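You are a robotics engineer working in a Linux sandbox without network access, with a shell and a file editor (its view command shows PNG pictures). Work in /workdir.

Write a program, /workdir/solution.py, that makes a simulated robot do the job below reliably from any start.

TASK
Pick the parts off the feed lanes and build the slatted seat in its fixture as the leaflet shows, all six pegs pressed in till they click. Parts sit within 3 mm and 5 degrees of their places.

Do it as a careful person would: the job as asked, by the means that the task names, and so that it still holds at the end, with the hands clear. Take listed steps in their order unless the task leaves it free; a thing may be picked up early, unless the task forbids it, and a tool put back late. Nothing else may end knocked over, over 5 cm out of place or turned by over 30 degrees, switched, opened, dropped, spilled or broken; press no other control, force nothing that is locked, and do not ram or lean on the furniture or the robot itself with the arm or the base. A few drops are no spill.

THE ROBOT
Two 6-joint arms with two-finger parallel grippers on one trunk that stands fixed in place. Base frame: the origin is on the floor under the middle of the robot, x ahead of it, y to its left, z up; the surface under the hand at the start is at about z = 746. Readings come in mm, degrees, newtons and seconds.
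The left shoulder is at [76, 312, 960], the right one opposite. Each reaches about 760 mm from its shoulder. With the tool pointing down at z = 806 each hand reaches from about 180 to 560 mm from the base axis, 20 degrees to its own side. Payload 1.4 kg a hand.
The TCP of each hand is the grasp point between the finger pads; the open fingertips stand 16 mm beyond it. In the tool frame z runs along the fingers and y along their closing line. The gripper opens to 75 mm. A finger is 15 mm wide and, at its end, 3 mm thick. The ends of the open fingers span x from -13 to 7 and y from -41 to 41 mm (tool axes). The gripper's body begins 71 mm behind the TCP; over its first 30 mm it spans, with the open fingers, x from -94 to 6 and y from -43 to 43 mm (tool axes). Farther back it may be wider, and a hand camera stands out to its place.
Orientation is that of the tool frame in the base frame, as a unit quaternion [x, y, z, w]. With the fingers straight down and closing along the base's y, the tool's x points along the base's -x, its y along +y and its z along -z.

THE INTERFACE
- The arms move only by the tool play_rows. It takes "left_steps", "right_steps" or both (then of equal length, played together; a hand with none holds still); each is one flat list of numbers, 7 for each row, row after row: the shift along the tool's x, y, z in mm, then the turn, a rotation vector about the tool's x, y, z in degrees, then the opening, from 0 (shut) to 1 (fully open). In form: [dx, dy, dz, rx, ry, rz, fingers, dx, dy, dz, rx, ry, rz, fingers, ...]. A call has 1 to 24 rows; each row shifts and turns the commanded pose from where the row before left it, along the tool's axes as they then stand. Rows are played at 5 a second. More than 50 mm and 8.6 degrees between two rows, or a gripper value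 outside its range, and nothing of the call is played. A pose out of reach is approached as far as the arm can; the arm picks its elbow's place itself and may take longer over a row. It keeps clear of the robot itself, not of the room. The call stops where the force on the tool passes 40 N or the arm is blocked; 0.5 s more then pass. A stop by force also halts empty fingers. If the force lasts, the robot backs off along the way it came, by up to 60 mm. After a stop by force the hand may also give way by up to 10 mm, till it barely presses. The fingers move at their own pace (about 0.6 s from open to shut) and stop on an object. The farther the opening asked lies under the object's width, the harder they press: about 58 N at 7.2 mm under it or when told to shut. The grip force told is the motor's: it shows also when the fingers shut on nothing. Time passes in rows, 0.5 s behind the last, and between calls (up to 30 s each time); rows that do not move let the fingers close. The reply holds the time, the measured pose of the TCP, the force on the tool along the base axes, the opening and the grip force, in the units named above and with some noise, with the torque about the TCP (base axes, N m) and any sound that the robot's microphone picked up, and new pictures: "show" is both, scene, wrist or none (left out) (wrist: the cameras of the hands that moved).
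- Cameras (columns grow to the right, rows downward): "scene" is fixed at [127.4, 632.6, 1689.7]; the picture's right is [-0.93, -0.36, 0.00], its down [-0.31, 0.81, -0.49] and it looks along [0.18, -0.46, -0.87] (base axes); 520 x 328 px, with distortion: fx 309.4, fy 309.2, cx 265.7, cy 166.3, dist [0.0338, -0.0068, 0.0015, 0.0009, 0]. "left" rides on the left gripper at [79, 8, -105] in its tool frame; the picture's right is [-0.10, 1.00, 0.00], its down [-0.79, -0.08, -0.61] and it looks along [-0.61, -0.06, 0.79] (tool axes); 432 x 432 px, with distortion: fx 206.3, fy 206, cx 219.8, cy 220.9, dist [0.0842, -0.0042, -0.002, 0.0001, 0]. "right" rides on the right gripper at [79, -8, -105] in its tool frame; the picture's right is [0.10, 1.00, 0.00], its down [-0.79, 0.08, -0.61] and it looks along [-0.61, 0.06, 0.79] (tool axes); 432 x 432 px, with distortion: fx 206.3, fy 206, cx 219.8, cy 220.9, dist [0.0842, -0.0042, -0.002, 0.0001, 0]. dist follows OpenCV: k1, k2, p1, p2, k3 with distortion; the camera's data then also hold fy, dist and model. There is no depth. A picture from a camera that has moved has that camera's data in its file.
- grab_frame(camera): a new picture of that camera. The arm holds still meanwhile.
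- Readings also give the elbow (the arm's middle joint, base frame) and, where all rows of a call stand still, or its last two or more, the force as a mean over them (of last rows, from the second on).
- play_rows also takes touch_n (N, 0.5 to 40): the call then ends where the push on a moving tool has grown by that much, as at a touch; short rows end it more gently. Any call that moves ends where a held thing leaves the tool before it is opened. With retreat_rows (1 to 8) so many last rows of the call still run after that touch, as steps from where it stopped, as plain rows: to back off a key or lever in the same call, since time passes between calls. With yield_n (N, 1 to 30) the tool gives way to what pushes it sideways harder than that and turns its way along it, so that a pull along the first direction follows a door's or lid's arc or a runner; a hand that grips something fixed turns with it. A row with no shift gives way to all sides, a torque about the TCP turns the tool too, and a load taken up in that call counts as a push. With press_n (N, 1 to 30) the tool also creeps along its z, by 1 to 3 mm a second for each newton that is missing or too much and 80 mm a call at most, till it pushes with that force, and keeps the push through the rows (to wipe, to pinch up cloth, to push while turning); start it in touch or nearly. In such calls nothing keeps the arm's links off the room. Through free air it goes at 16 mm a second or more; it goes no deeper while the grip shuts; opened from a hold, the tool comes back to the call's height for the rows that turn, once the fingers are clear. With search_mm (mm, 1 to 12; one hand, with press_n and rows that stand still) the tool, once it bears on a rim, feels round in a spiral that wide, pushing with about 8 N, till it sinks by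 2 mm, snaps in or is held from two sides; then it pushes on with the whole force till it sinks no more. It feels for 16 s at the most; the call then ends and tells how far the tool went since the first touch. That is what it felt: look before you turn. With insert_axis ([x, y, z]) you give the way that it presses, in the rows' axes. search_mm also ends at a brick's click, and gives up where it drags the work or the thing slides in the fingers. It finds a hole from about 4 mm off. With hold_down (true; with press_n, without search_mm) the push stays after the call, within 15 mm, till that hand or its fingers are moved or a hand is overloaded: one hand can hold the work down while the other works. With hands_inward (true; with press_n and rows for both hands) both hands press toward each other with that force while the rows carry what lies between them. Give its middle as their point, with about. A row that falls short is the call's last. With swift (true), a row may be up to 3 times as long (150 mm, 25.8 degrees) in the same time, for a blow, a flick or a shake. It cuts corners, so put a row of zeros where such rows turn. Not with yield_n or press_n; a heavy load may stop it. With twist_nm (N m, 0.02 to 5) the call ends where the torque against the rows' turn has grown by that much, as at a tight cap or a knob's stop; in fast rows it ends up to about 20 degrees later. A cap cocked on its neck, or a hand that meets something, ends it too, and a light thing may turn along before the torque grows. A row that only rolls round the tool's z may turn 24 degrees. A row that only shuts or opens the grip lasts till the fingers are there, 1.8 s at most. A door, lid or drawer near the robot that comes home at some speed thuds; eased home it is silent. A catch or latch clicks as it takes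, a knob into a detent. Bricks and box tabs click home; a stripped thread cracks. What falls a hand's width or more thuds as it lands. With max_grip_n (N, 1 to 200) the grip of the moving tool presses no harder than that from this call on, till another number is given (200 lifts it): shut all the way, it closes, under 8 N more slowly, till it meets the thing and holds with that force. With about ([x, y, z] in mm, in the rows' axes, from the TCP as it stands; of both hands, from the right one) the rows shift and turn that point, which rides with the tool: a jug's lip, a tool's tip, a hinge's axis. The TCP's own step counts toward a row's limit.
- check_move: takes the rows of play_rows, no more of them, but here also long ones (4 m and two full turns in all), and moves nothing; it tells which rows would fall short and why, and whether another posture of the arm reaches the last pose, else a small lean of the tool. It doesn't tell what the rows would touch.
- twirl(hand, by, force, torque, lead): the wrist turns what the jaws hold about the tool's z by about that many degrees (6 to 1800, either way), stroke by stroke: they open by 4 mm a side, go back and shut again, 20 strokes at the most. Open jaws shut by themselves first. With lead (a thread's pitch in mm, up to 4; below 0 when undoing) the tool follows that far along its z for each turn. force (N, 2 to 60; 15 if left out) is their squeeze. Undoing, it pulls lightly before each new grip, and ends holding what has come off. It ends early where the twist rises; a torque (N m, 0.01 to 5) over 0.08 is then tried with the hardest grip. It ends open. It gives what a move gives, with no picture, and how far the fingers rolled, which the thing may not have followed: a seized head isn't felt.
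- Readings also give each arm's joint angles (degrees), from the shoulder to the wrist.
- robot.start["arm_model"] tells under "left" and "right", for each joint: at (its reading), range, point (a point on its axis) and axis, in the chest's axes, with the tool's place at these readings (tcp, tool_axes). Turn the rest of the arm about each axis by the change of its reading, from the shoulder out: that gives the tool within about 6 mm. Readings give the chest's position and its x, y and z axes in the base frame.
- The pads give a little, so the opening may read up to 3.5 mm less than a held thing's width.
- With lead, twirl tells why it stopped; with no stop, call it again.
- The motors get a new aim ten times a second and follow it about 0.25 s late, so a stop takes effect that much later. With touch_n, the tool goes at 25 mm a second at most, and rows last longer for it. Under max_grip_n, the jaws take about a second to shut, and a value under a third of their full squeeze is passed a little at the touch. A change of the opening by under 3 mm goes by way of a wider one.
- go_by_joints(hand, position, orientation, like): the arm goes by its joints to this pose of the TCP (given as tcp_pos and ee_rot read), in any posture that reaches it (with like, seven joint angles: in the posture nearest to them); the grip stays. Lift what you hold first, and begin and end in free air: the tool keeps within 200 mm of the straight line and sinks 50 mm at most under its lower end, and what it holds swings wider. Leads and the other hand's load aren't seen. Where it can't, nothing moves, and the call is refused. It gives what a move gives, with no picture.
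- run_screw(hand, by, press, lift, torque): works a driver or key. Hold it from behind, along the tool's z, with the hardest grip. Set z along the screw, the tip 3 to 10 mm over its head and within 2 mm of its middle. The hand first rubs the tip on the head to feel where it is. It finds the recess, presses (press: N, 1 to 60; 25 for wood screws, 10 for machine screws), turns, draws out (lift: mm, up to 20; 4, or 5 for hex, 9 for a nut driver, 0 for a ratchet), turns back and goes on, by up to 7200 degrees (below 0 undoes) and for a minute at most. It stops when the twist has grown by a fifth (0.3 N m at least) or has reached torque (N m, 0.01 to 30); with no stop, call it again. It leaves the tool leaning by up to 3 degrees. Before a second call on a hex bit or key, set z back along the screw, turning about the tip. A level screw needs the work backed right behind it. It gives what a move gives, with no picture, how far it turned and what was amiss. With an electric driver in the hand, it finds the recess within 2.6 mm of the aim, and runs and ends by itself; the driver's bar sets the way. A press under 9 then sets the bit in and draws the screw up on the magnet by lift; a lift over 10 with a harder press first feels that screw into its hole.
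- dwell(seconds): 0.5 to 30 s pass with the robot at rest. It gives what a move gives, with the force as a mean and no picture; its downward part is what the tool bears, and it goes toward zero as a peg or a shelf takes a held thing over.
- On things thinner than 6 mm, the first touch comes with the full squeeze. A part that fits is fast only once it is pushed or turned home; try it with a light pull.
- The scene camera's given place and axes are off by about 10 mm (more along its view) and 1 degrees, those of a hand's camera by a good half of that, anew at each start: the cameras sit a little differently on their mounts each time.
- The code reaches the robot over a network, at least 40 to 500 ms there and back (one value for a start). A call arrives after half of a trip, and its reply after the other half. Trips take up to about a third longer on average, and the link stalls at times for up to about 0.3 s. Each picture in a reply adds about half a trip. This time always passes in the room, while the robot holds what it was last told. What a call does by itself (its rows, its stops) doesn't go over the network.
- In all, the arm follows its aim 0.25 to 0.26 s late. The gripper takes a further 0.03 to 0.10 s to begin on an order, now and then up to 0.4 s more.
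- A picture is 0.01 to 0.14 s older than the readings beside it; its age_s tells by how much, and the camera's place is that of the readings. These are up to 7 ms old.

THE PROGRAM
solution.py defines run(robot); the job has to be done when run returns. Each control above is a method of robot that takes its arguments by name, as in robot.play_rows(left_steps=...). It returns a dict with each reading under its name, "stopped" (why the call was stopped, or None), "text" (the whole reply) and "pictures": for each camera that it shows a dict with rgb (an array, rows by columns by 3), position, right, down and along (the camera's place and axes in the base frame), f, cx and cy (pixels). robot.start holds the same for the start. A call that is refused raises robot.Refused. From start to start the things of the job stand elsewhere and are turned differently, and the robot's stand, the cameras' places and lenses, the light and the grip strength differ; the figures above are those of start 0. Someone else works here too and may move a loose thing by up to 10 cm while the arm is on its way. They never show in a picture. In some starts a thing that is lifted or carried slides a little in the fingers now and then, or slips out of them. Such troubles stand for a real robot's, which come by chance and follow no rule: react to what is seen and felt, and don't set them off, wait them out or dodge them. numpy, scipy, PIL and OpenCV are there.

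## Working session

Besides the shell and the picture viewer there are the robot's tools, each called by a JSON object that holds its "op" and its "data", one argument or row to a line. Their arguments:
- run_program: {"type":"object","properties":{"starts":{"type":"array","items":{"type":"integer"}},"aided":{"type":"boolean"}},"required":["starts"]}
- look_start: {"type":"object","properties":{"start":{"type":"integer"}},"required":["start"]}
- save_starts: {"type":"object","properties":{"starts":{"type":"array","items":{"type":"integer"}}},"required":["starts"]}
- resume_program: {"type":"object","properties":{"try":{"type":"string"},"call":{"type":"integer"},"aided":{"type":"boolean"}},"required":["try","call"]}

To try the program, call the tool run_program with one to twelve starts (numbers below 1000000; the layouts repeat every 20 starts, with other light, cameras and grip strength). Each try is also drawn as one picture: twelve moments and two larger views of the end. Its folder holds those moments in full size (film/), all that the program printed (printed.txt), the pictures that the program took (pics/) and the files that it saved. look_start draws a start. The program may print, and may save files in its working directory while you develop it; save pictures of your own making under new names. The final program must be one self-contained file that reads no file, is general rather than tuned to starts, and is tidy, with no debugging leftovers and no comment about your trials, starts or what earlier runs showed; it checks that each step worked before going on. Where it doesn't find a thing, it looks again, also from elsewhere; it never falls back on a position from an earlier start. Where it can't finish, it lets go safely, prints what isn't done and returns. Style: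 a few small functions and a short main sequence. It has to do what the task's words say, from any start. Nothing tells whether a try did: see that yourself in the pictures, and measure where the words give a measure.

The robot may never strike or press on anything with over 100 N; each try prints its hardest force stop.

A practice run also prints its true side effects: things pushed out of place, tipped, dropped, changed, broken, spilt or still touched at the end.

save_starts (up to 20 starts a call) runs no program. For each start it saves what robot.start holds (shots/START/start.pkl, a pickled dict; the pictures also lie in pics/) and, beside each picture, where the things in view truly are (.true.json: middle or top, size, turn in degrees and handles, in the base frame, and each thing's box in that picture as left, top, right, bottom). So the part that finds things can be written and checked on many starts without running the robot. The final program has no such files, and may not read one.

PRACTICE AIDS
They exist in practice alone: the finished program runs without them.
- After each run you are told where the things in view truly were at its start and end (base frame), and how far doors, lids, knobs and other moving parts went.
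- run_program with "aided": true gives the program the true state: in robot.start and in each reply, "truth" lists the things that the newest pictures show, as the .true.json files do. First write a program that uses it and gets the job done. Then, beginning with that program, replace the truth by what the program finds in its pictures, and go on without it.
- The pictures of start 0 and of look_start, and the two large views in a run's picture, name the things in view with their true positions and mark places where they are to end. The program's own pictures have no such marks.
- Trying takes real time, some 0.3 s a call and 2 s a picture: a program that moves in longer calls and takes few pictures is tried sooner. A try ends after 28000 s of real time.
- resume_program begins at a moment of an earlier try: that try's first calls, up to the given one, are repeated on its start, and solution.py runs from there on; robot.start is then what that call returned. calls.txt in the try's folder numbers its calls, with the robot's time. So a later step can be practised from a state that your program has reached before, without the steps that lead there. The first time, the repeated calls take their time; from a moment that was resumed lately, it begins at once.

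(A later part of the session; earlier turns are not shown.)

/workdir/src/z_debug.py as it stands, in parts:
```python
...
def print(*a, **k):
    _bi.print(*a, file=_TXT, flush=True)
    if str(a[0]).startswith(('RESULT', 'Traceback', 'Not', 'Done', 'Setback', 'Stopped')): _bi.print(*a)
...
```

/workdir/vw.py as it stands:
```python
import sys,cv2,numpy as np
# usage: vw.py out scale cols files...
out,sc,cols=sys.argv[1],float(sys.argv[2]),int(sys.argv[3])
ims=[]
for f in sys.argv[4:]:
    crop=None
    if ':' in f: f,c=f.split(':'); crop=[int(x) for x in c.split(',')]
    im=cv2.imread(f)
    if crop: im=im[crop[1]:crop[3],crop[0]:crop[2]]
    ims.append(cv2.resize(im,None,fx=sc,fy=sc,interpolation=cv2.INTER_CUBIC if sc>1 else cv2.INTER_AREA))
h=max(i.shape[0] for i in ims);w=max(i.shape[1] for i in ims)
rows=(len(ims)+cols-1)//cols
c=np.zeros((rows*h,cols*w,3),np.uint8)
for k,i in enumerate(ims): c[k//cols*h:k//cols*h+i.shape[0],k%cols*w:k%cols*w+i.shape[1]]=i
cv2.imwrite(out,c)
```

```bash
cd /workdir && sed -n 306,320p runs/034_start407/trace.txt | cut -c1-330; sed -n 472,530p runs/034_start407/trace.txt | grep -v settled | cut -c1-200; python3 vw.py /tmp/a.png 0.6 3 runs/034_start407/look085.jpg runs/034_start407/look086.jpg runs/034_start407/look087.jpg runs/034_start407/look088.jpg runs/034_start407/look089.jpg runs/034_start407/look099.jpg
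```

```text
at grasp [ 0.47  1.07  0.82 -0.09  0.08  0.03]
opening 26.9
  refind side rail [-0.08 -0.18 -0.01 -0.53 -0.13 -0.24] 0.8 0.8 
  look72 left t=498.4 rt=790 cpu=79 c=341 innov [-0.1 -0.1 -0.1  0.  -0.   0.1] fi0.94/39 st0.68/28 pa0.97/11 pa0.96/44 br0.92/23 cr0.80/72 le0.96/96 pe0.97/95 pe0.86/97 pe0.94/105 pe0.81/87 si*1.00/79
in hand [-0.58  0.11 -0.72  0.47 -0.06  0.23]
    settled 2 [ 0.15  0.89  1.37 -0.32  0.13 -0.14]
  refind side rail [ 0.01 -0.16 -0.18 -0.35  0.19 -0.08] 0.78 0.78 
  look73 left t=503.4 rt=801 cpu=80 c=345 innov [ 0.9  0.8  0.   0.2  0.  -0.1] fi0.90/109 st0.99/27 pa0.89/116 pa1.00/67 pa0.91/20 br0.99/119 br0.49/83 si0.95/74 le0.96/96 pe0.97/95 pe0.86/97 pe0.94/105 pe0.81/87 si*0.98/79
    settled 1 [ 0.3   0.31  0.2  -0.12 -0.18 -0.01]
  refind side rail [-0.01 -0.1   0.04 -0.1   0.15 -0.07] 0.73 0.73 
  look74 left t=505.4 rt=806 cpu=80 c=347 innov [ 0.3  0.5 -0.   0.1 -0.  -0. ] fi0.83/101 st0.96/19 pa0.88/107 pa1.00/61 pa1.00/7 br0.99/113 br0.80/50 si0.92/54 le0.96/96 pe0.97/95 pe0.86/97 pe0.94/105 pe0.81/87 si*0.92/79
    settled 1 [ 0.55  0.49  0.41 -0.13  0.15 -0.02]
hover [ 0.59 -0.52 14.41 -0.13 -0.15 -0.02]
down [ 0.04 -0.53  0.14 -0.02 -0.26 -0.02] [0.1 0.9 0.8]
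relaxed [ 0.02 -0.41  0.51  0.09 -0.15 -0.02] [0.9 0.6 0.7]
  bear 1 -6.0 [ 1.69 -3.31 20.38  1.25 -0.38 -0.16] [-4.9 -2.2  3.8]
  bear 0 -6.0 [ 0.82 -1.87 21.32 -1.3  -1.69  0.27] [1.  2.3 2.2]
  bear 0 -14.0 [-1.51 -0.56 21.26 -2.4  -2.26  0.93] [4.3 5.1 0.4]
  bear 0 -22.0 [-3.6  -0.24 21.48 -3.1  -3.26  0.79] [-2.6  1.6  2. ]
  bear 0 6.0 [ 4.02 -0.25 19.19  0.12 -0.84  0.33] [-5.3 -6.   1.9]
  bear 1 6.0 [ 1.52  0.18 19.   -1.88 -1.52  0.41] [1.  1.1 1.9]
  bear 1 14.0 [ 1.85  1.24 19.08 -3.77 -2.07  0.45] [2.2 0.5 0.8]
  bear 1 22.0 [-0.52  2.44 20.34 -5.44 -2.7   0.75] [4.6 2.1 1.4]
  bear 1 -6.0 [ 2.7  -1.12 18.8   1.47 -1.58  0.72] [-5.2 -3.2  3.1]
  bear 1 -14.0 [ 0.79 -2.64 18.54  1.97 -1.68  0.55] [-5.2 -1.8  3. ]
  bear 1 -22.0 [ 0.53 -4.41 18.5   3.8  -1.84  0.26] [-7.3 -3.   4.1]
  bear 0 -6.0 [ 0.21 -0.8  18.08 -0.92 -2.39  0.68] [2.2 0.9 2.4]
  bear 0 -14.0 [-1.61 -0.66 17.96 -1.61 -2.84  0.96] [2.2 1.5 1.1]
  bear 0 -22.0 [-3.64 -0.41 19.32 -2.94 -3.63  0.85] [3.  3.8 0.8]
  bear 0 6.0 [ 4.15 -0.12 17.66  0.45 -1.67  0.46] [-7.8 -7.9  4.6]
  bear 1 6.0 [ 2.33  1.37 17.45 -1.75 -2.47  0.82] [ 0.4 -1.6  1.5]
  bear 1 14.0 [ 1.46  2.   18.04 -4.07 -2.83  0.8 ] [4.3 1.8 1.3]
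  bear 1 22.0 [ 0.97  3.36 18.4  -5.88 -2.97  0.77] [4.8 0.6 1.2]
  bear 1 -6.0 [ 3.17 -1.28 18.77  2.13 -1.95  0.8 ] [ 0.9 -1.   2.5]
  bear 1 -14.0 [ 0.95 -2.92 18.29  2.28 -1.95  0.41] [-5.1 -3.3  3. ]
  bear 1 -22.0 [ 0.86 -4.17 18.11  4.51 -1.95  0.43] [-12.   -5.3   4.4]
  bear 0 -6.0 [-0.1  -1.02 17.49 -1.09 -2.84  0.46] [1.8 2.2 2.3]
  bear 0 -14.0 [-1.22 -0.36 17.08 -1.62 -2.94  1.22] [0.9 2.  1.1]
  bear 0 -22.0 [-3.38 -0.4  17.92 -2.86 -4.07  0.89] [-2.4  2.   1.7]
  bear 0 6.0 [ 4.48  0.08 17.54  0.5  -1.88  0.31] [-3.  -5.7  4.1]
  bear 0 14.0 [ 5.85 -0.06 17.85  1.32 -1.04  0.15] [-8.6 -9.8  5.1]
relaxed [ 4.65 -0.46 18.98  1.34 -1.49  0.34] [2.5 0.1 0.8]
  refind cross rail [-4.49 -0.04 -2.08 -0.77 -5.61 -0.06] 0.21 0.44 JUMP
  look95 right t=770.0 rt=3999 cpu=100 c=546 innov [-1.1 -0.3 -1.8  0.1 -0.  -0.1] fi1.00/8 st0.98/75 pa0.97/47 br0.94/25 br0.88/53 si0.07/20 si0.95/71 cr0.90/10 le0.96/96 pe0.97/95 pe0.79/102 pe0.94/
heights 17.8 17.3 33.7 true [116.   0.   9.] yaw 90.0 tilt 0
retry cross rail [116.   0.]
  refind cross rail [ 1.78 -1.06 -2.37 -1.14  2.4  -0.98] 0.37 0.36 
  look96 right t=774.5 rt=4046 cpu=101 c=550 innov [ 1.  -0.5 -1.4  0.1 -0.  -0.2] st1.00/79 pa0.63/82 br0.82/28 br0.94/34 si1.00/7 si0.93/95 cr0.89/32 le0.96/96 pe0.97/95 pe0.79/81 pe0.94/105 pe0.81/
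  refind cross rail [ 1.59 -1.21 -2.56 -1.5   3.33 -1.45] 0.37 0.39 
  look97 right t=777.1 rt=4056 cpu=102 c=553 innov [ 0.4  0.2  0.6  0.   0.  -0.1] st0.98/75 pa0.97/51 br0.94/26 br0.94/34 si1.00/7 si0.96/88 cr0.91/21 le0.96/96 pe0.97/95 pe0.74/99 pe0.94/105 pe0.81/
hover [ 1.25 -1.22 23.93 -0.38 -0.46  0.11]
down [ 6.92 -4.   20.19 -1.07 -1.93  0.51] [1.8 0.7 2.3]
  bear 1 6.0 [ 6.45 -3.08 18.99 -2.31 -2.73  0.48] [2.4 1.7 2.4]
  bear 1 14.0 [ 2.59  1.16 17.89 -2.5  -2.77  0.51] [1.9 1.  2.4]
  bear 1 22.0 [-4.05  5.65 17.44 -2.72 -2.44  0.1 ] [2.3 2.2 2.7]
  bear 1 -6.0 [ 2.73  2.1  13.47  2.14 -0.55  0.72] [-5.6 -3.4  2.6]
  bear 1 -14.0 [ 1.19 -1.45 11.73  2.37 -1.09  1.12] [-5.6 -3.1  2.4]
  bear 1 -22.0 [ 0.96 -2.17 10.03  2.84 -1.72  1.02] [0.7 1.7 3. ]
  bear 0 -6.0 [ 1.55  1.91  8.25 -0.44 -2.26  1.21] [2.8 1.4 3.3]
  bear 0 -14.0 [-0.21  1.27  7.51 -0.31 -2.2   1.08] [-5.7 -0.4  1.7]
  bear 0 -22.0 [-0.8   0.47  8.09 -0.31 -2.57  1.09] [0.5 3.8 2.8]
  bear 0 6.0 [ 8.47  2.8   7.15  0.96 -1.93  1.31] [-5.5 -5.7  3.2]
  bear 1 -6.0 [ 4.88  0.57  7.38  0.99 -1.89  0.97] [-4.2 -1.1  2.3]
  bear 1 -14.0 [ 4.34 -0.13  7.06  1.58 -1.97  0.98] [-4.2  0.2  2.9]
  bear 1 -22.0 [ 3.97 -1.49  7.63  1.89 -1.88  0.82] [3.  4.3 5.1]
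  bear 1 6.0 [ 5.94  2.22  8.56 -1.7  -2.36  1.17] [ 2.7 -0.4  4.1]
  bear 1 14.0 [ 4.2   2.13  8.99 -2.95 -3.02  1.14] [4.4 4.4 2.1]
  bear 1 22.0 [ 3.76  2.61  8.98 -4.64 -3.8   1.14] [4.5 4.4 2.2]
  bear 0 -6.0 [ 4.09  1.16  8.55 -0.44 -2.61  1.22] [-7.6 -3.2  2.8]
  bear 0 -14.0 [ 2.63  0.84  7.58 -0.83 -3.5   0.94] [1.8 4.2 3.2]
  bear 0 -22.0 [-2.61  1.19  7.76 -1.   -3.72  0.97] [5.8 5.5 1.4]
```

View /tmp/a.png

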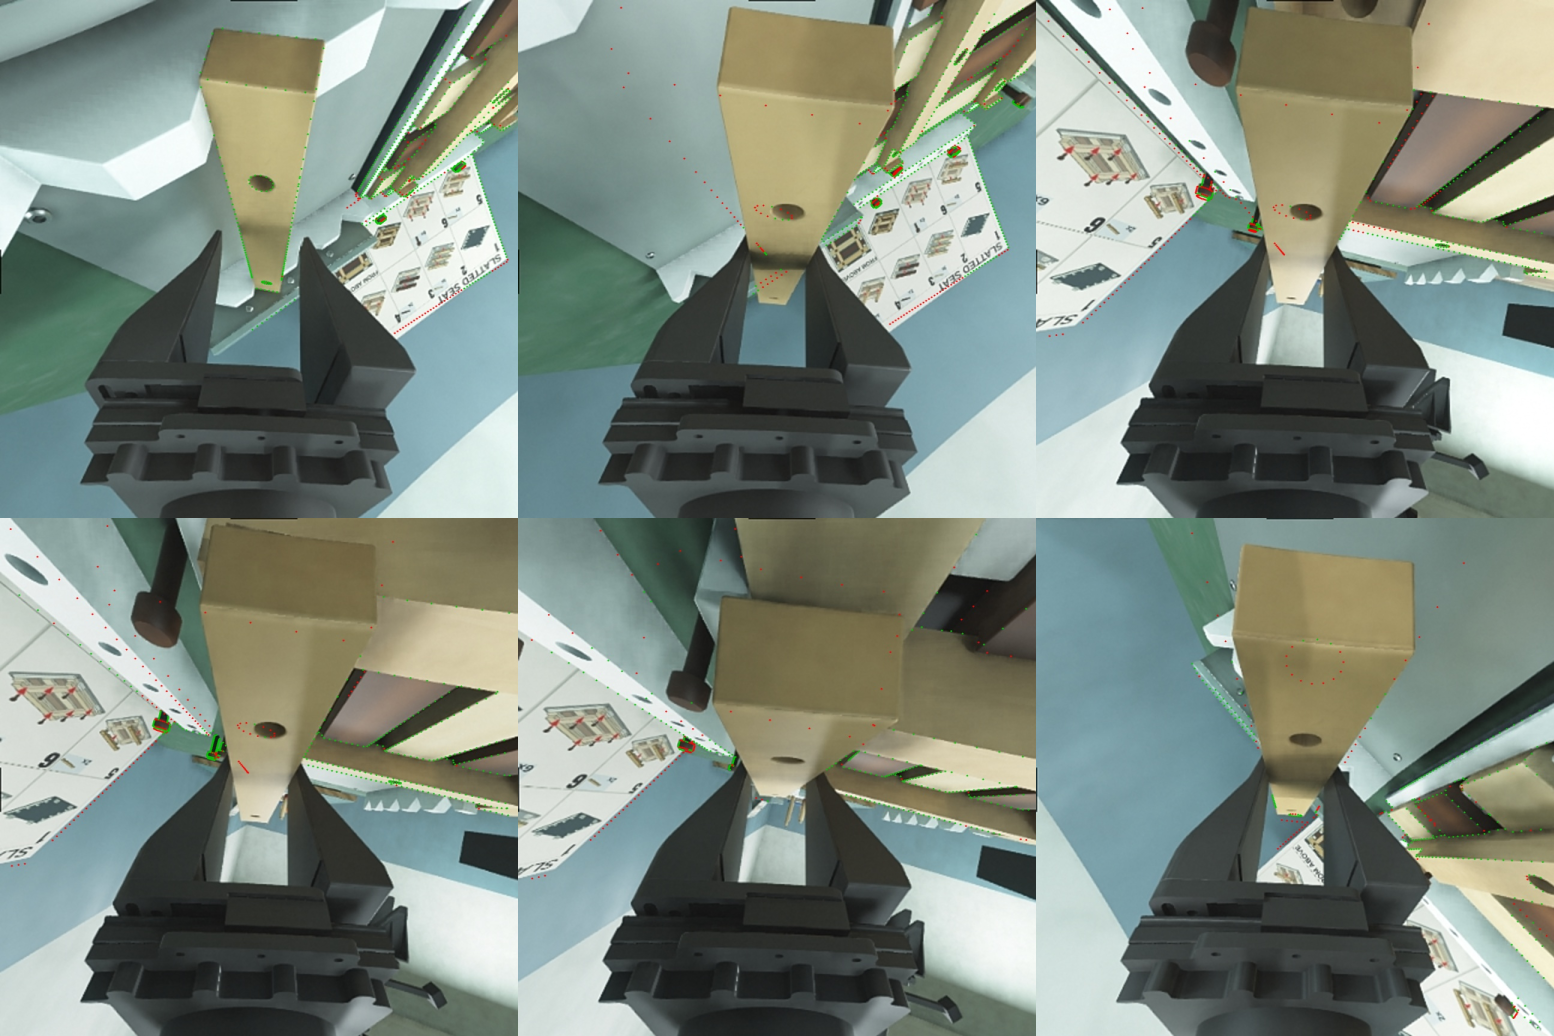

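```bash
cd /workdir && for r in 032 033 034; do for d in runs/${r}_start*; do grep -h -A14 "^plan" $d/trace.txt | grep -E "^plan|^in hand" | awk -v d=$(basename $d) '/^plan/{p=$0} /^in hand/{print d, p, "|", $0}' ; done; done | python3 -c "
import sys,re
import numpy as np
for l in sys.stdin:
    a,b=l.split('|')
    br=re.findall(r'\[([^\]]*)\]',a)
    g=np.array(br[-1].split(),float)
    if len(br)<4 or len(g)!=5 or len(br[2].split())!=3: continue
    ih=np.array(re.findall(r'\[([^\]]*)\]',b)[0].split(),float)
    if g[4]!=0 or abs(g[3])>20: print(a.split()[0], re.search('left|right',a).group(), br[2].split(), g[1:], ih)
"; cat dev/common.py; cat dev/t6.py | head -40
```

```text
032_start301 left ['-116.', '0.', '-90.'] [ 0. 38.  0. 10.] [ 1.68 -0.02  0.18  3.82  0.11 -0.13]
032_start301 right ['0.', '0.', '90.'] [ 0. 38.  0. 10.] [-1.47  0.36  0.25  3.52 -0.31  0.  ]
032_start301 left ['58.', '0.', '-90.'] [ 0. 38.  0. 10.] [-0.51 -0.02 -0.21  3.16  0.16 -0.27]
032_start301 left ['116.', '0.', '-90.'] [ 0. 38.  0. -5.] [ 1.64  0.05 -1.25  0.2   0.44  0.26]
032_start307 right ['-116.', '0.', '90.'] [ 0. 38.  0. 10.] [0.05 0.1  1.02 2.82 0.44 0.21]
032_start307 left ['116.', '0.', '90.'] [  0. -38.   0.  10.] [-0.8  -0.12  0.29  2.47 -0.44 -0.31]
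032_start307 left ['58.', '0.', '-90.'] [  0.  38. -10.   5.] [ 1.51 -0.23  1.87  0.52 -0.27  0.52]
032_start307 left ['116.', '0.', '-90.'] [  0.  38. -20.  -5.] [ 1.34 -0.42 -1.29 -2.1   0.3  -0.8 ]
032_start308 right ['0.', '0.', '90.'] [ 0. 38.  0. 10.] [-1.26 -0.03  0.86  2.52  0.45  0.2 ]
032_start308 left ['0.', '0.', '-90.'] [ 0. 38.  0. 10.] [-0.65 -0.53 -2.05  0.99 -0.06  0.62]
032_start308 left ['58.', '0.', '-90.'] [ 0. 38.  0. 10.] [-1.71 -0.42 -0.57  1.52 -0.56  0.21]
032_start308 right ['-116.', '0.', '90.'] [ 0. 38.  0. -5.] [-0.14 -0.21 -0.8  -0.83  0.57  0.16]
032_start309 right ['-116.', '0.', '90.'] [ 0. 38.  0. 10.] [-1.43 -0.87 -0.92  0.65 -0.22 -0.06]
032_start309 left ['-116.', '0.', '-90.'] [ 0. 38.  0. 10.] [ 0.94 -0.03 -0.43  3.53 -0.03 -0.09]
032_start309 left ['58.', '0.', '90.'] [  0. -38.   0.  10.] [-0.47 -0.27  0.97  2.63 -0.26 -0.26]
032_start309 left ['0.', '90.', '0.'] [ 0. 38.  0.  5.] [-0.26 -0.01 -0.89  1.71 -0.06 -0.19]
032_start309 left ['116.', '0.', '-90.'] [  0.  38. -20.  -5.] [-0.23 -0.35 -1.61 -2.24 -0.39 -0.15]
032_start311 right ['-116.', '0.', '90.'] [ 0. 38.  0. 10.] [-2.17 -0.13  0.29  2.46  0.13  0.07]
032_start311 left ['116.', '0.', '90.'] [  0. -38.   0.  10.] [ 0.38 -0.32  1.06  2.36  0.2  -0.33]
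032_start311 left ['-58.', '0.', '-90.'] [ 0. 38.  0. 10.] [-0.78 -0.4   0.15  2.81  0.35 -0.02]
032_start311 right ['58.', '0.', '90.'] [  0.  38. -10.   5.] [ 0.18  0.11 -1.25  2.05 -0.01 -0.06]
032_start311 left ['116.', '0.', '-90.'] [  0.  38. -20.  -5.] [ 0.63 -0.35 -1.38 -1.75  0.13 -0.57]
032_start312 right ['-116.', '0.', '90.'] [ 0. 38.  0. 10.] [-0.76 -0.17  1.02  2.08  0.57  0.41]
032_start312 left ['116.', '0.', '90.'] [  0. -38.   0.  10.] [ 1.05 -0.35  0.88  2.25  0.36 -0.56]
032_start312 left ['58.', '0.', '-90.'] [ 0. 38.  0.  5.] [-0.17 -0.07  0.41  1.67 -0.28  0.19]
032_start312 left ['116.', '0.', '-90.'] [  0.  38. -20.  -5.] [ 0.31 -0.24 -3.01 -2.54 -0.05 -0.16]
032_start313 right ['-116.', '0.', '90.'] [ 0. 38.  0. 10.] [-1.35  0.31  0.05  3.55 -0.12 -0.1 ]
032_start313 left ['-116.', '0.', '-90.'] [ 0. 38.  0. 10.] [ 0.16  0.85 -1.14  5.39 -0.    0.28]
032_start313 left ['58.', '0.', '-90.'] [ 0. 38.  0. 10.] [-1.23 -0.18  0.02  3.67  0.1  -0.14]
032_start313 left ['116.', '0.', '-90.'] [ 0. 38.  0. -5.] [ 0.65  0.01 -0.58  0.12  0.44  0.4 ]
032_start314 left ['116.', '0.', '90.'] [  0. -38.   0.  10.] [ 0.65 -0.06  1.49  3.44 -0.14 -0.4 ]
032_start314 right ['-116.', '0.', '90.'] [ 0. 38.  0. 10.] [-0.49  0.41 -0.01  3.75  0.7  -0.17]
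032_start314 left ['58.', '0.', '90.'] [  0. -38.   0.  10.] [-0.94 -0.56 -2.5   2.28  0.12 -0.26]
032_start314 left ['116.', '0.', '-90.'] [  0.  38. -20.  -5.] [-0.55 -0.63 -0.46 -2.77 -0.29 -0.46]
032_start315 left ['116.', '0.', '90.'] [  0. -38.   0.  10.] [-2.04 -0.7  -3.45  1.21  0.04  0.03]
032_start315 left ['116.', '0.', '-90.'] [  0.  38. -20.  -5.] [ 1.31 -0.23 -1.37 -1.65  0.42 -0.36]
032_start316 left ['-116.', '0.', '-90.'] [ 0. 38.  0. 10.] [0.38 0.02 0.48 2.08 0.08 0.43]
032_start316 right ['0.', '0.', '90.'] [ 0. 38.  0. 10.] [-1.36  0.27  1.76  1.81 -0.21 -0.14]
032_start316 left ['58.', '0.', '-90.'] [ 0. 38.  0. 10.] [-0.43 -0.15  0.42  1.61 -0.04  0.07]
032_start316 right ['-116.', '0.', '90.'] [ 0. 38.  0. -5.] [-10.26  -0.28  -9.22  -3.28  15.43   0.54]
032_start317 left ['-116.', '0.', '-90.'] [ 0. 38.  0. 10.] [ 0.82 -0.19  0.27  3.37  0.13 -0.3 ]
032_start317 right ['0.', '0.', '90.'] [ 0. 38.  0. 10.] [-1.08 -0.81 -0.76  1.12  0.54 -0.08]
032_start317 right ['-116.', '0.', '90.'] [ 0. 38.  0. -5.] [-1.37  0.12 -1.09 -1.42  0.21  0.11]
032_start319 left ['116.', '0.', '-90.'] [ 0. 38.  0. -5.] [-0.62  0.12 -0.07 -2.31  0.46  0.6 ]
032_start319 left ['0.', '0.', '-90.'] [ 0. 38.  0. 10.] [ 1.68 -0.56 -1.06  1.35  0.19  0.5 ]
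032_start319 right ['-116.', '0.', '90.'] [ 0. 38.  0. 10.] [-0.55 -0.33  0.56  1.63  0.02  0.5 ]
032_start319 left ['58.', '0.', '-90.'] [ 0. 38.  0.  5.] [-1.05 -0.09  0.56  1.19  0.02  0.3 ]
032_start319 left ['116.', '0.', '-90.'] [  0.  38. -20.  -5.] [ 1.06  0.01 -1.74 -2.16 -0.11  0.02]
033_start204 left ['-116.', '0.', '-90.'] [ 0. 38.  0. 10.] [ 0.17 -0.27  0.09  2.37 -0.35 -0.39]
033_start204 right ['0.', '0.', '90.'] [ 0.  0.  0. 10.] [ 0.26 -0.32  1.09  1.8   0.29  0.04]
033_start301 left ['116.', '0.', '-90.'] [ 0. 38.  0. -5.] [ 0.27 -0.12 -0.62 -1.88  0.28  0.3 ]
033_start301 left ['0.', '0.', '-90.'] [ 0. 38.  0. 10.] [ 2.1   0.72 -1.35  6.23  0.71 -0.06]
033_start301 right ['-116.', '0.', '90.'] [ 0.  0.  0. 10.] [ 1.05  0.2   0.1   1.4   0.37 -0.2 ]
033_start307 right ['-116.', '0.', '90.'] [ 0. 38.  0. 10.] [0.03 0.22 0.43 3.27 0.4  0.21]
033_start307 left ['116.', '0.', '90.'] [  0. -38.   0.  10.] [-0.29  0.    0.46  2.58 -0.33 -0.27]
033_start308 right ['-116.', '0.', '90.'] [  0.  38.   0. -10.] [-0.28 -0.07  1.61 -4.43 -1.12  0.22]
033_start308 left ['116.', '0.', '-90.'] [ 0. 38.  0. 10.] [-0.99 -0.6  -1.3   1.07 -0.11  0.3 ]
033_start308 right ['0.', '0.', '90.'] [ 0. 38.  0. 10.] [-0.41 -0.08  0.41  2.42 -0.02 -0.07]
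033_start309 left ['116.', '0.', '90.'] [  0. -38.   0.  10.] [-0.04  0.1  -0.07  2.35 -0.46  0.04]
033_start309 right ['-116.', '0.', '90.'] [ 0. 38.  0. 10.] [ 0.4  -0.01  0.48  2.98  0.19 -0.22]
033_start311 right ['-116.', '0.', '90.'] [ 0. 38.  0. 10.] [ 0.52 -0.15  0.98  2.32  0.08  0.29]
033_start311 left ['116.', '0.', '90.'] [  0. -38.   0.  10.] [ 0.55 -0.78 -1.26  1.19  0.65 -0.32]
033_start312 right ['-116.', '0.', '90.'] [ 0. 38.  0. 10.] [-0.88 -0.2   0.61  1.84 -0.33  0.15]
033_start312 left ['116.', '0.', '90.'] [  0. -38.   0.  10.] [-0.19 -0.64 -1.08  1.56  0.14 -0.5 ]
033_start313 left ['116.', '0.', '-90.'] [ 0. 38.  0. -5.] [-0.15 -0.11 -1.49 -2.56  0.51  0.48]
033_start313 right ['-116.', '0.', '90.'] [ 0. 38.  0. 10.] [ 0.02  0.31 -0.15  3.29 -0.06 -0.08]
033_start313 left ['0.', '0.', '-90.'] [ 0. 38.  0. 10.] [ 1.53  0.69 -0.85  4.99  0.04  0.13]
033_start314 left ['116.', '0.', '90.'] [  0. -38.   0.  10.] [-0.25 -0.28 -0.84  3.93 -0.3  -0.29]
033_start314 right ['-116.', '0.', '90.'] [ 0. 38.  0. 10.] [-0.95  0.34  0.33  3.61  0.31 -0.2 ]
033_start315 right ['-116.', '0.', '90.'] [ 0. 38.  0. 10.] [-1.42  0.25  0.53  3.43 -0.11 -0.17]
033_start315 left ['116.', '0.', '90.'] [  0. -38.   0.  10.] [-1.53 -0.16  0.17  3.34 -0.46 -0.02]
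033_start317 right ['0.', '0.', '90.'] [ 0. 38.  0. 10.] [-1.39 -0.33  1.04  2.32 -0.07 -0.44]
033_start317 left ['-116.', '0.', '-90.'] [ 0. 38.  0. 10.] [-0.98 -0.95 -1.22  0.82 -0.05  0.05]
033_start319 right ['-116.', '0.', '90.'] [ 0. 38.  0. 10.] [-0.72 -0.24  0.57  1.64 -0.52  0.38]
033_start319 left ['116.', '0.', '90.'] [  0. -38.   0.  10.] [-0.21 -0.16  0.1   1.43 -0.14 -0.21]
034_start401 left ['116.', '0.', '-90.'] [ 0. 38.  0. -5.] [ 0.33 -0.16  0.02 -2.04  0.33  0.15]
034_start401 left ['0.', '0.', '-90.'] [ 0. 38.  0. 10.] [ 1.52  0.33 -0.36  3.97  0.64 -0.28]
034_start401 right ['-116.', '0.', '90.'] [ 0. 38.  0. 10.] [-0.09  0.19 -0.61  4.15  0.45 -0.53]
034_start401 left ['58.', '0.', '-90.'] [ 0. 38.  0. 10.] [ 2.07 -0.19  1.34  1.19  0.08 -0.01]
034_start401 left ['116.', '0.', '-90.'] [ 0. 38.  0. -5.] [ 0.61 -0.26 -3.15 -0.1   0.71 -0.1 ]
034_start407 right ['-116.', '0.', '90.'] [ 0. 38.  0. 10.] [-0.16 -0.3   1.43  1.49 -0.85 -0.08]
034_start407 left ['116.', '0.', '90.'] [  0. -38.   0.  10.] [ 0.58 -0.55 -0.98  1.32 -0.04 -0.24]
034_start407 left ['-58.', '0.', '-90.'] [ 0. 38.  0. 10.] [-0.81 -0.47 -2.07  1.42 -0.06  0.14]
034_start407 right ['58.', '0.', '90.'] [  0.  38. -20.   5.] [-1.16  0.08 -0.85  2.04 -0.21 -0.17]
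034_start407 right ['116.', '0.', '90.'] [  0.  38. -35.  10.] [11.49  0.71 -6.89 -1.81 12.95  0.29]
034_start408 right ['-116.', '0.', '90.'] [ 0. 38.  0. -5.] [ 1.6  -0.12 -0.71 -2.67 -0.36  0.09]
034_start408 left ['116.', '0.', '-90.'] [ 0. 38.  0. 10.] [ 0.56 -0.21  0.64  2.07  0.51 -0.16]
034_start408 right ['0.', '0.', '90.'] [ 0. 38.  0. 10.] [-1.01  0.05  0.22  3.24 -0.13 -0.26]
034_start408 left ['58.', '0.', '-90.'] [ 0. 38.  0. 10.] [-0.31 -0.45 -2.02  1.93  0.05  0.05]
034_start408 right ['-116.', '0.', '90.'] [ 0. 38.  0. -5.] [ 0.7  -0.26 -1.04 -0.31  0.51 -0.15]
034_start409 right ['-116.', '0.', '90.'] [ 0. 38.  0. 10.] [-0.38  0.24  0.91  3.16  0.37 -0.07]
034_start409 left ['116.', '0.', '90.'] [  0. -38.   0.  10.] [ 1.04  0.25  0.89  4.77 -3.82 -0.73]
034_start409 left ['58.', '0.', '-90.'] [  0.  38. -10.   5.] [ 0.47 -0.05  0.3   1.92  0.11  0.22]
034_start409 left ['116.', '0.', '-90.'] [  0.  38. -20. -10.] [-0.54 -0.71 -1.75 -5.28 -0.55 -0.96]
034_start411 right ['-116.', '0.', '90.'] [ 0. 38.  0. 10.] [ 0.05 -0.34  0.28  2.16  0.11  0.02]
034_start411 left ['116.', '0.', '90.'] [  0. -38.   0.  10.] [ 0.93 -0.49  0.07  2.18  0.59 -0.12]
034_start411 left ['-58.', '0.', '-90.'] [ 0. 38.  0. 10.] [-0.4  -0.24 -0.26  2.49 -0.11  0.06]
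034_start411 right ['58.', '0.', '90.'] [  0.  38. -20.   5.] [-0.22  0.01  0.68  1.39  0.01  0.02]
034_start411 left ['116.', '0.', '-90.'] [  0.  38. -20.  -5.] [ 1.17 -0.37 -0.07 -2.33 -0.27 -0.17]
034_start412 right ['-116.', '0.', '90.'] [ 0. 38.  0. 10.] [-0.03 -0.27  0.29  1.94  0.26 -0.04]
034_start412 left ['116.', '0.', '90.'] [  0. -38.   0.  10.] [ 1.09 -0.74 -1.36  0.9   0.91 -0.19]
034_start412 left ['58.', '0.', '-90.'] [  0.  38. -10.   5.] [-0.28  0.03 -3.2   1.86  0.41  0.69]
034_start412 left ['116.', '0.', '-90.'] [  0.  38. -20.  -5.] [-0.63 -0.17 -1.75 -2.14  0.01 -0.07]
034_start413 left ['116.', '0.', '-90.'] [ 0. 38.  0. -5.] [-0.74 -0.07 -0.91 -2.45  0.01  0.51]
034_start413 left ['0.', '0.', '-90.'] [ 0. 38.  0. 10.] [-1.47 -0.77 -1.85  0.54 -0.03  0.31]
034_start413 right ['-116.', '0.', '90.'] [ 0. 38.  0. 10.] [-1.13 -0.7  -1.53  1.01  0.07  0.29]
034_start413 left ['58.', '0.', '-90.'] [ 0. 38.  0. 10.] [-0.77 -0.01 -0.12  3.02 -0.03 -0.03]
034_start413 left ['116.', '0.', '-90.'] [ 0. 38.  0. -5.] [ 0.92 -0.03 -0.28 -0.03  0.41  0.04]
034_start414 right ['-116.', '0.', '90.'] [ 0. 38.  0. 10.] [-0.46 -0.08  0.62  2.66  0.32 -0.32]
034_start414 left ['116.', '0.', '90.'] [  0. -38.   0.  10.] [ 1.05 -0.25 -1.01  2.86  0.38 -0.45]
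034_start414 left ['58.', '0.', '90.'] [  0. -38.   0.  10.] [-0.54 -0.27  0.16  2.24  0.07 -0.49]
034_start414 left ['116.', '0.', '90.'] [  0. -38.   0.  10.] [-1.2  -0.44 -2.36  1.12 -0.43 -0.17]
034_start415 right ['-116.', '0.', '90.'] [ 0. 38.  0. 10.] [-0.29  0.23  1.01  3.67  0.29 -0.05]
034_start415 left ['116.', '0.', '90.'] [  0. -38.   0.  10.] [ 0.35  0.21 -0.79  4.1  -0.25 -0.25]
034_start415 left ['58.', '0.', '-90.'] [ 0. 38.  0.  5.] [-1.3   0.17  0.11  2.01  0.31  0.11]
034_start415 left ['116.', '0.', '-90.'] [  0.  38. -20.  -5.] [-0.31  0.67 -2.83 -2.47  1.08 -0.23]
034_start416 right ['-116.', '0.', '90.'] [  0.  38.   0. -10.] [-0.03  0.88 -2.07 -1.97  0.14  0.27]
034_start416 left ['116.', '0.', '-90.'] [ 0. 38.  0. 10.] [ 0.6  -0.84 -2.32  0.65 -0.09  0.21]
034_start416 right ['0.', '0.', '90.'] [ 0.  0.  0. 10.] [-2.1  -0.38  2.29 -0.18 -1.4  -0.29]
034_start416 left ['58.', '0.', '-90.'] [ 0. 38.  0. 10.] [-1.95 -0.45 -2.1   1.48  0.23  0.17]
034_start416 right ['-116.', '0.', '90.'] [ 0. 38.  0. -5.] [-0.64  0.16  0.45 -1.21 -0.    0.03]
034_start417 left ['-116.', '0.', '-90.'] [ 0. 38.  0. 10.] [ 0.29  0.31  0.59  4.26  0.12 -0.26]
034_start417 right ['0.', '0.', '90.'] [ 0. 38.  0. 10.] [-2.06  0.07  0.84  1.77 -0.82  0.06]
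034_start417 left ['58.', '0.', '-90.'] [ 0. 38.  0. 10.] [-0.9  -0.55 -1.1   1.56  0.15 -0.31]
034_start417 right ['-116.', '0.', '90.'] [  0.  38.   0. -10.] [ 0.35  0.41  0.53 -2.25  0.22  0.38]
034_start419 left ['0.', '0.', '-90.'] [ 0. 38.  0. 10.] [ 1.01 -0.89 -1.02  0.01  0.18  0.38]
034_start419 right ['-116.', '0.', '90.'] [ 0. 38.  0. 10.] [-0.2  -0.16  0.92  1.63  0.1   0.16]
034_start419 left ['58.', '0.', '-90.'] [ 0. 38.  0.  5.] [ 0.23 -0.15  1.    0.53 -0.04  0.81]
034_start419 left ['116.', '0.', '-90.'] [  0.  38. -20.  -5.] [ 0.12 -0.16 -0.63 -2.19  0.07 -0.14]
import sys,pickle,numpy as np,cv2
sys.path.insert(0,'/workdir')
import lib
from lib import *
np.set_printoptions(suppress=True,precision=2,linewidth=200)
def load(run):
    L=pickle.load(open(f'/workdir/runs/{run}/log.pkl','rb'))
    for l in L:
        if 'png' in l: l['rgb']=cv2.imdecode(l['png'],1)
    return L
def mkview(l,cov=None):
    K=l['lens']; v=View(dict(rgb=l['rgb'],f=K[0,0],fy=K[1,1],cx=K[0,2],cy=K[1,2],dist=l['dist']),l['pose'].copy(),spread(1.5,1.5,1.5,.3,.3,.3) if cov is None else cov)
    v.mask_hand(l['mount'],l['opening']); return v
def draw(view, things, sc=2):
    im = cv2.resize(view.rgb[..., ::-1].astype('u1'), None, fx=sc, fy=sc, interpolation=cv2.INTER_CUBIC)
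    for th in things:
        m = match(view, th, things, 1)
        if m:
            for p, z, w in zip(view.project(apply(view.seen_from(th), m[0])), m[1], m[3]):
                cv2.circle(im, tuple((((p + .5) * sc - .5) * 16).astype(int)), 14, (0, 200, 0) if w > 0 and norm(p - z) < .9 else (0, 0, 255), -1, cv2.LINE_AA, 4)
    return im
import json
def camera_of(p): return pose(*p["position"], *Rotation.from_matrix(np.array([p["right"], p["down"], p["along"]]).T).as_rotvec(degrees=True))
def nominal_mount(side):
    R=np.array([[-.104*side,.9945,0],[-.79,-.083*side,-.607],[-.604,-.063*side,.794]]).T
    return pose(79,8*side,-105,*Rotation.from_matrix(R).as_rotvec(degrees=True))
def picview(png,opening=75):
    p=json.load(open(png[:-4]+'.json')); p['rgb']=cv2.imread(png)[...,::-1]
    v=View(p,camera_of(p),spread(10,10,10,3,3,3)); v.mask_hand(nominal_mount(1 if 'left' in png else -1),opening); return v
from common import *
import time
src=open('/workdir/src/z_debug.py').read(); exec(src[src.index('def _thing_out'):]); _C=[0]
class R: pass
def restored(run,call):
    r=R(); r.start=pickle.load(open('/workdir/shots/0/start.pkl','rb'))
    return _restore(r,pickle.load(open(f'/workdir/runs/{run}/state{call:04d}.pkl','rb')))
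if __name__=='__main__':
  for run,call in (('027_start28',66),('027_start33',44)):
    cell=restored(run,call); peg=in_the_way(cell)[0]
    for step in range(3):
        t=time.time(); costs=np.array([pick_costs(cell,a,peg) for a in cell.arms]); arm,turn,grip=cheapest(costs); a=cell.arms[arm]
        tool=peg.pose@TURNS[turn]@GRIP_POSES[grip]
        print(run,'pick',costs.min().round(1),a.name,turn*10,GRIPS[grip],'room',room(apply(tool,hand_points(a,32)),cell.things(peg)).min().round(1),'z',tool[:3,2],'head-only',costs[...,~ON_SHAFT].min().round(1),round(time.time()-t,1))
        cell.loose.remove(peg); a.load=Thing('peg',PEG,inv(tool@a.mount)@peg.pose,RIGID,True)
        spots,c=resting_places(cell); goals=spots[:,None]@TURNS; c2=c[:,None]+awkwardness(a,holding(a,goals),32,cell.things()); i=cheapest(c2)
        print('  put',len(spots),c[i[0]].round(1),c2.min().round(1),goals[i][:3,3],goals[i][:3,2],round(time.time()-t,1))
        peg=Thing('peg',PEG,goals[i],RIGID); cell.loose.append(peg); a.load=None
```

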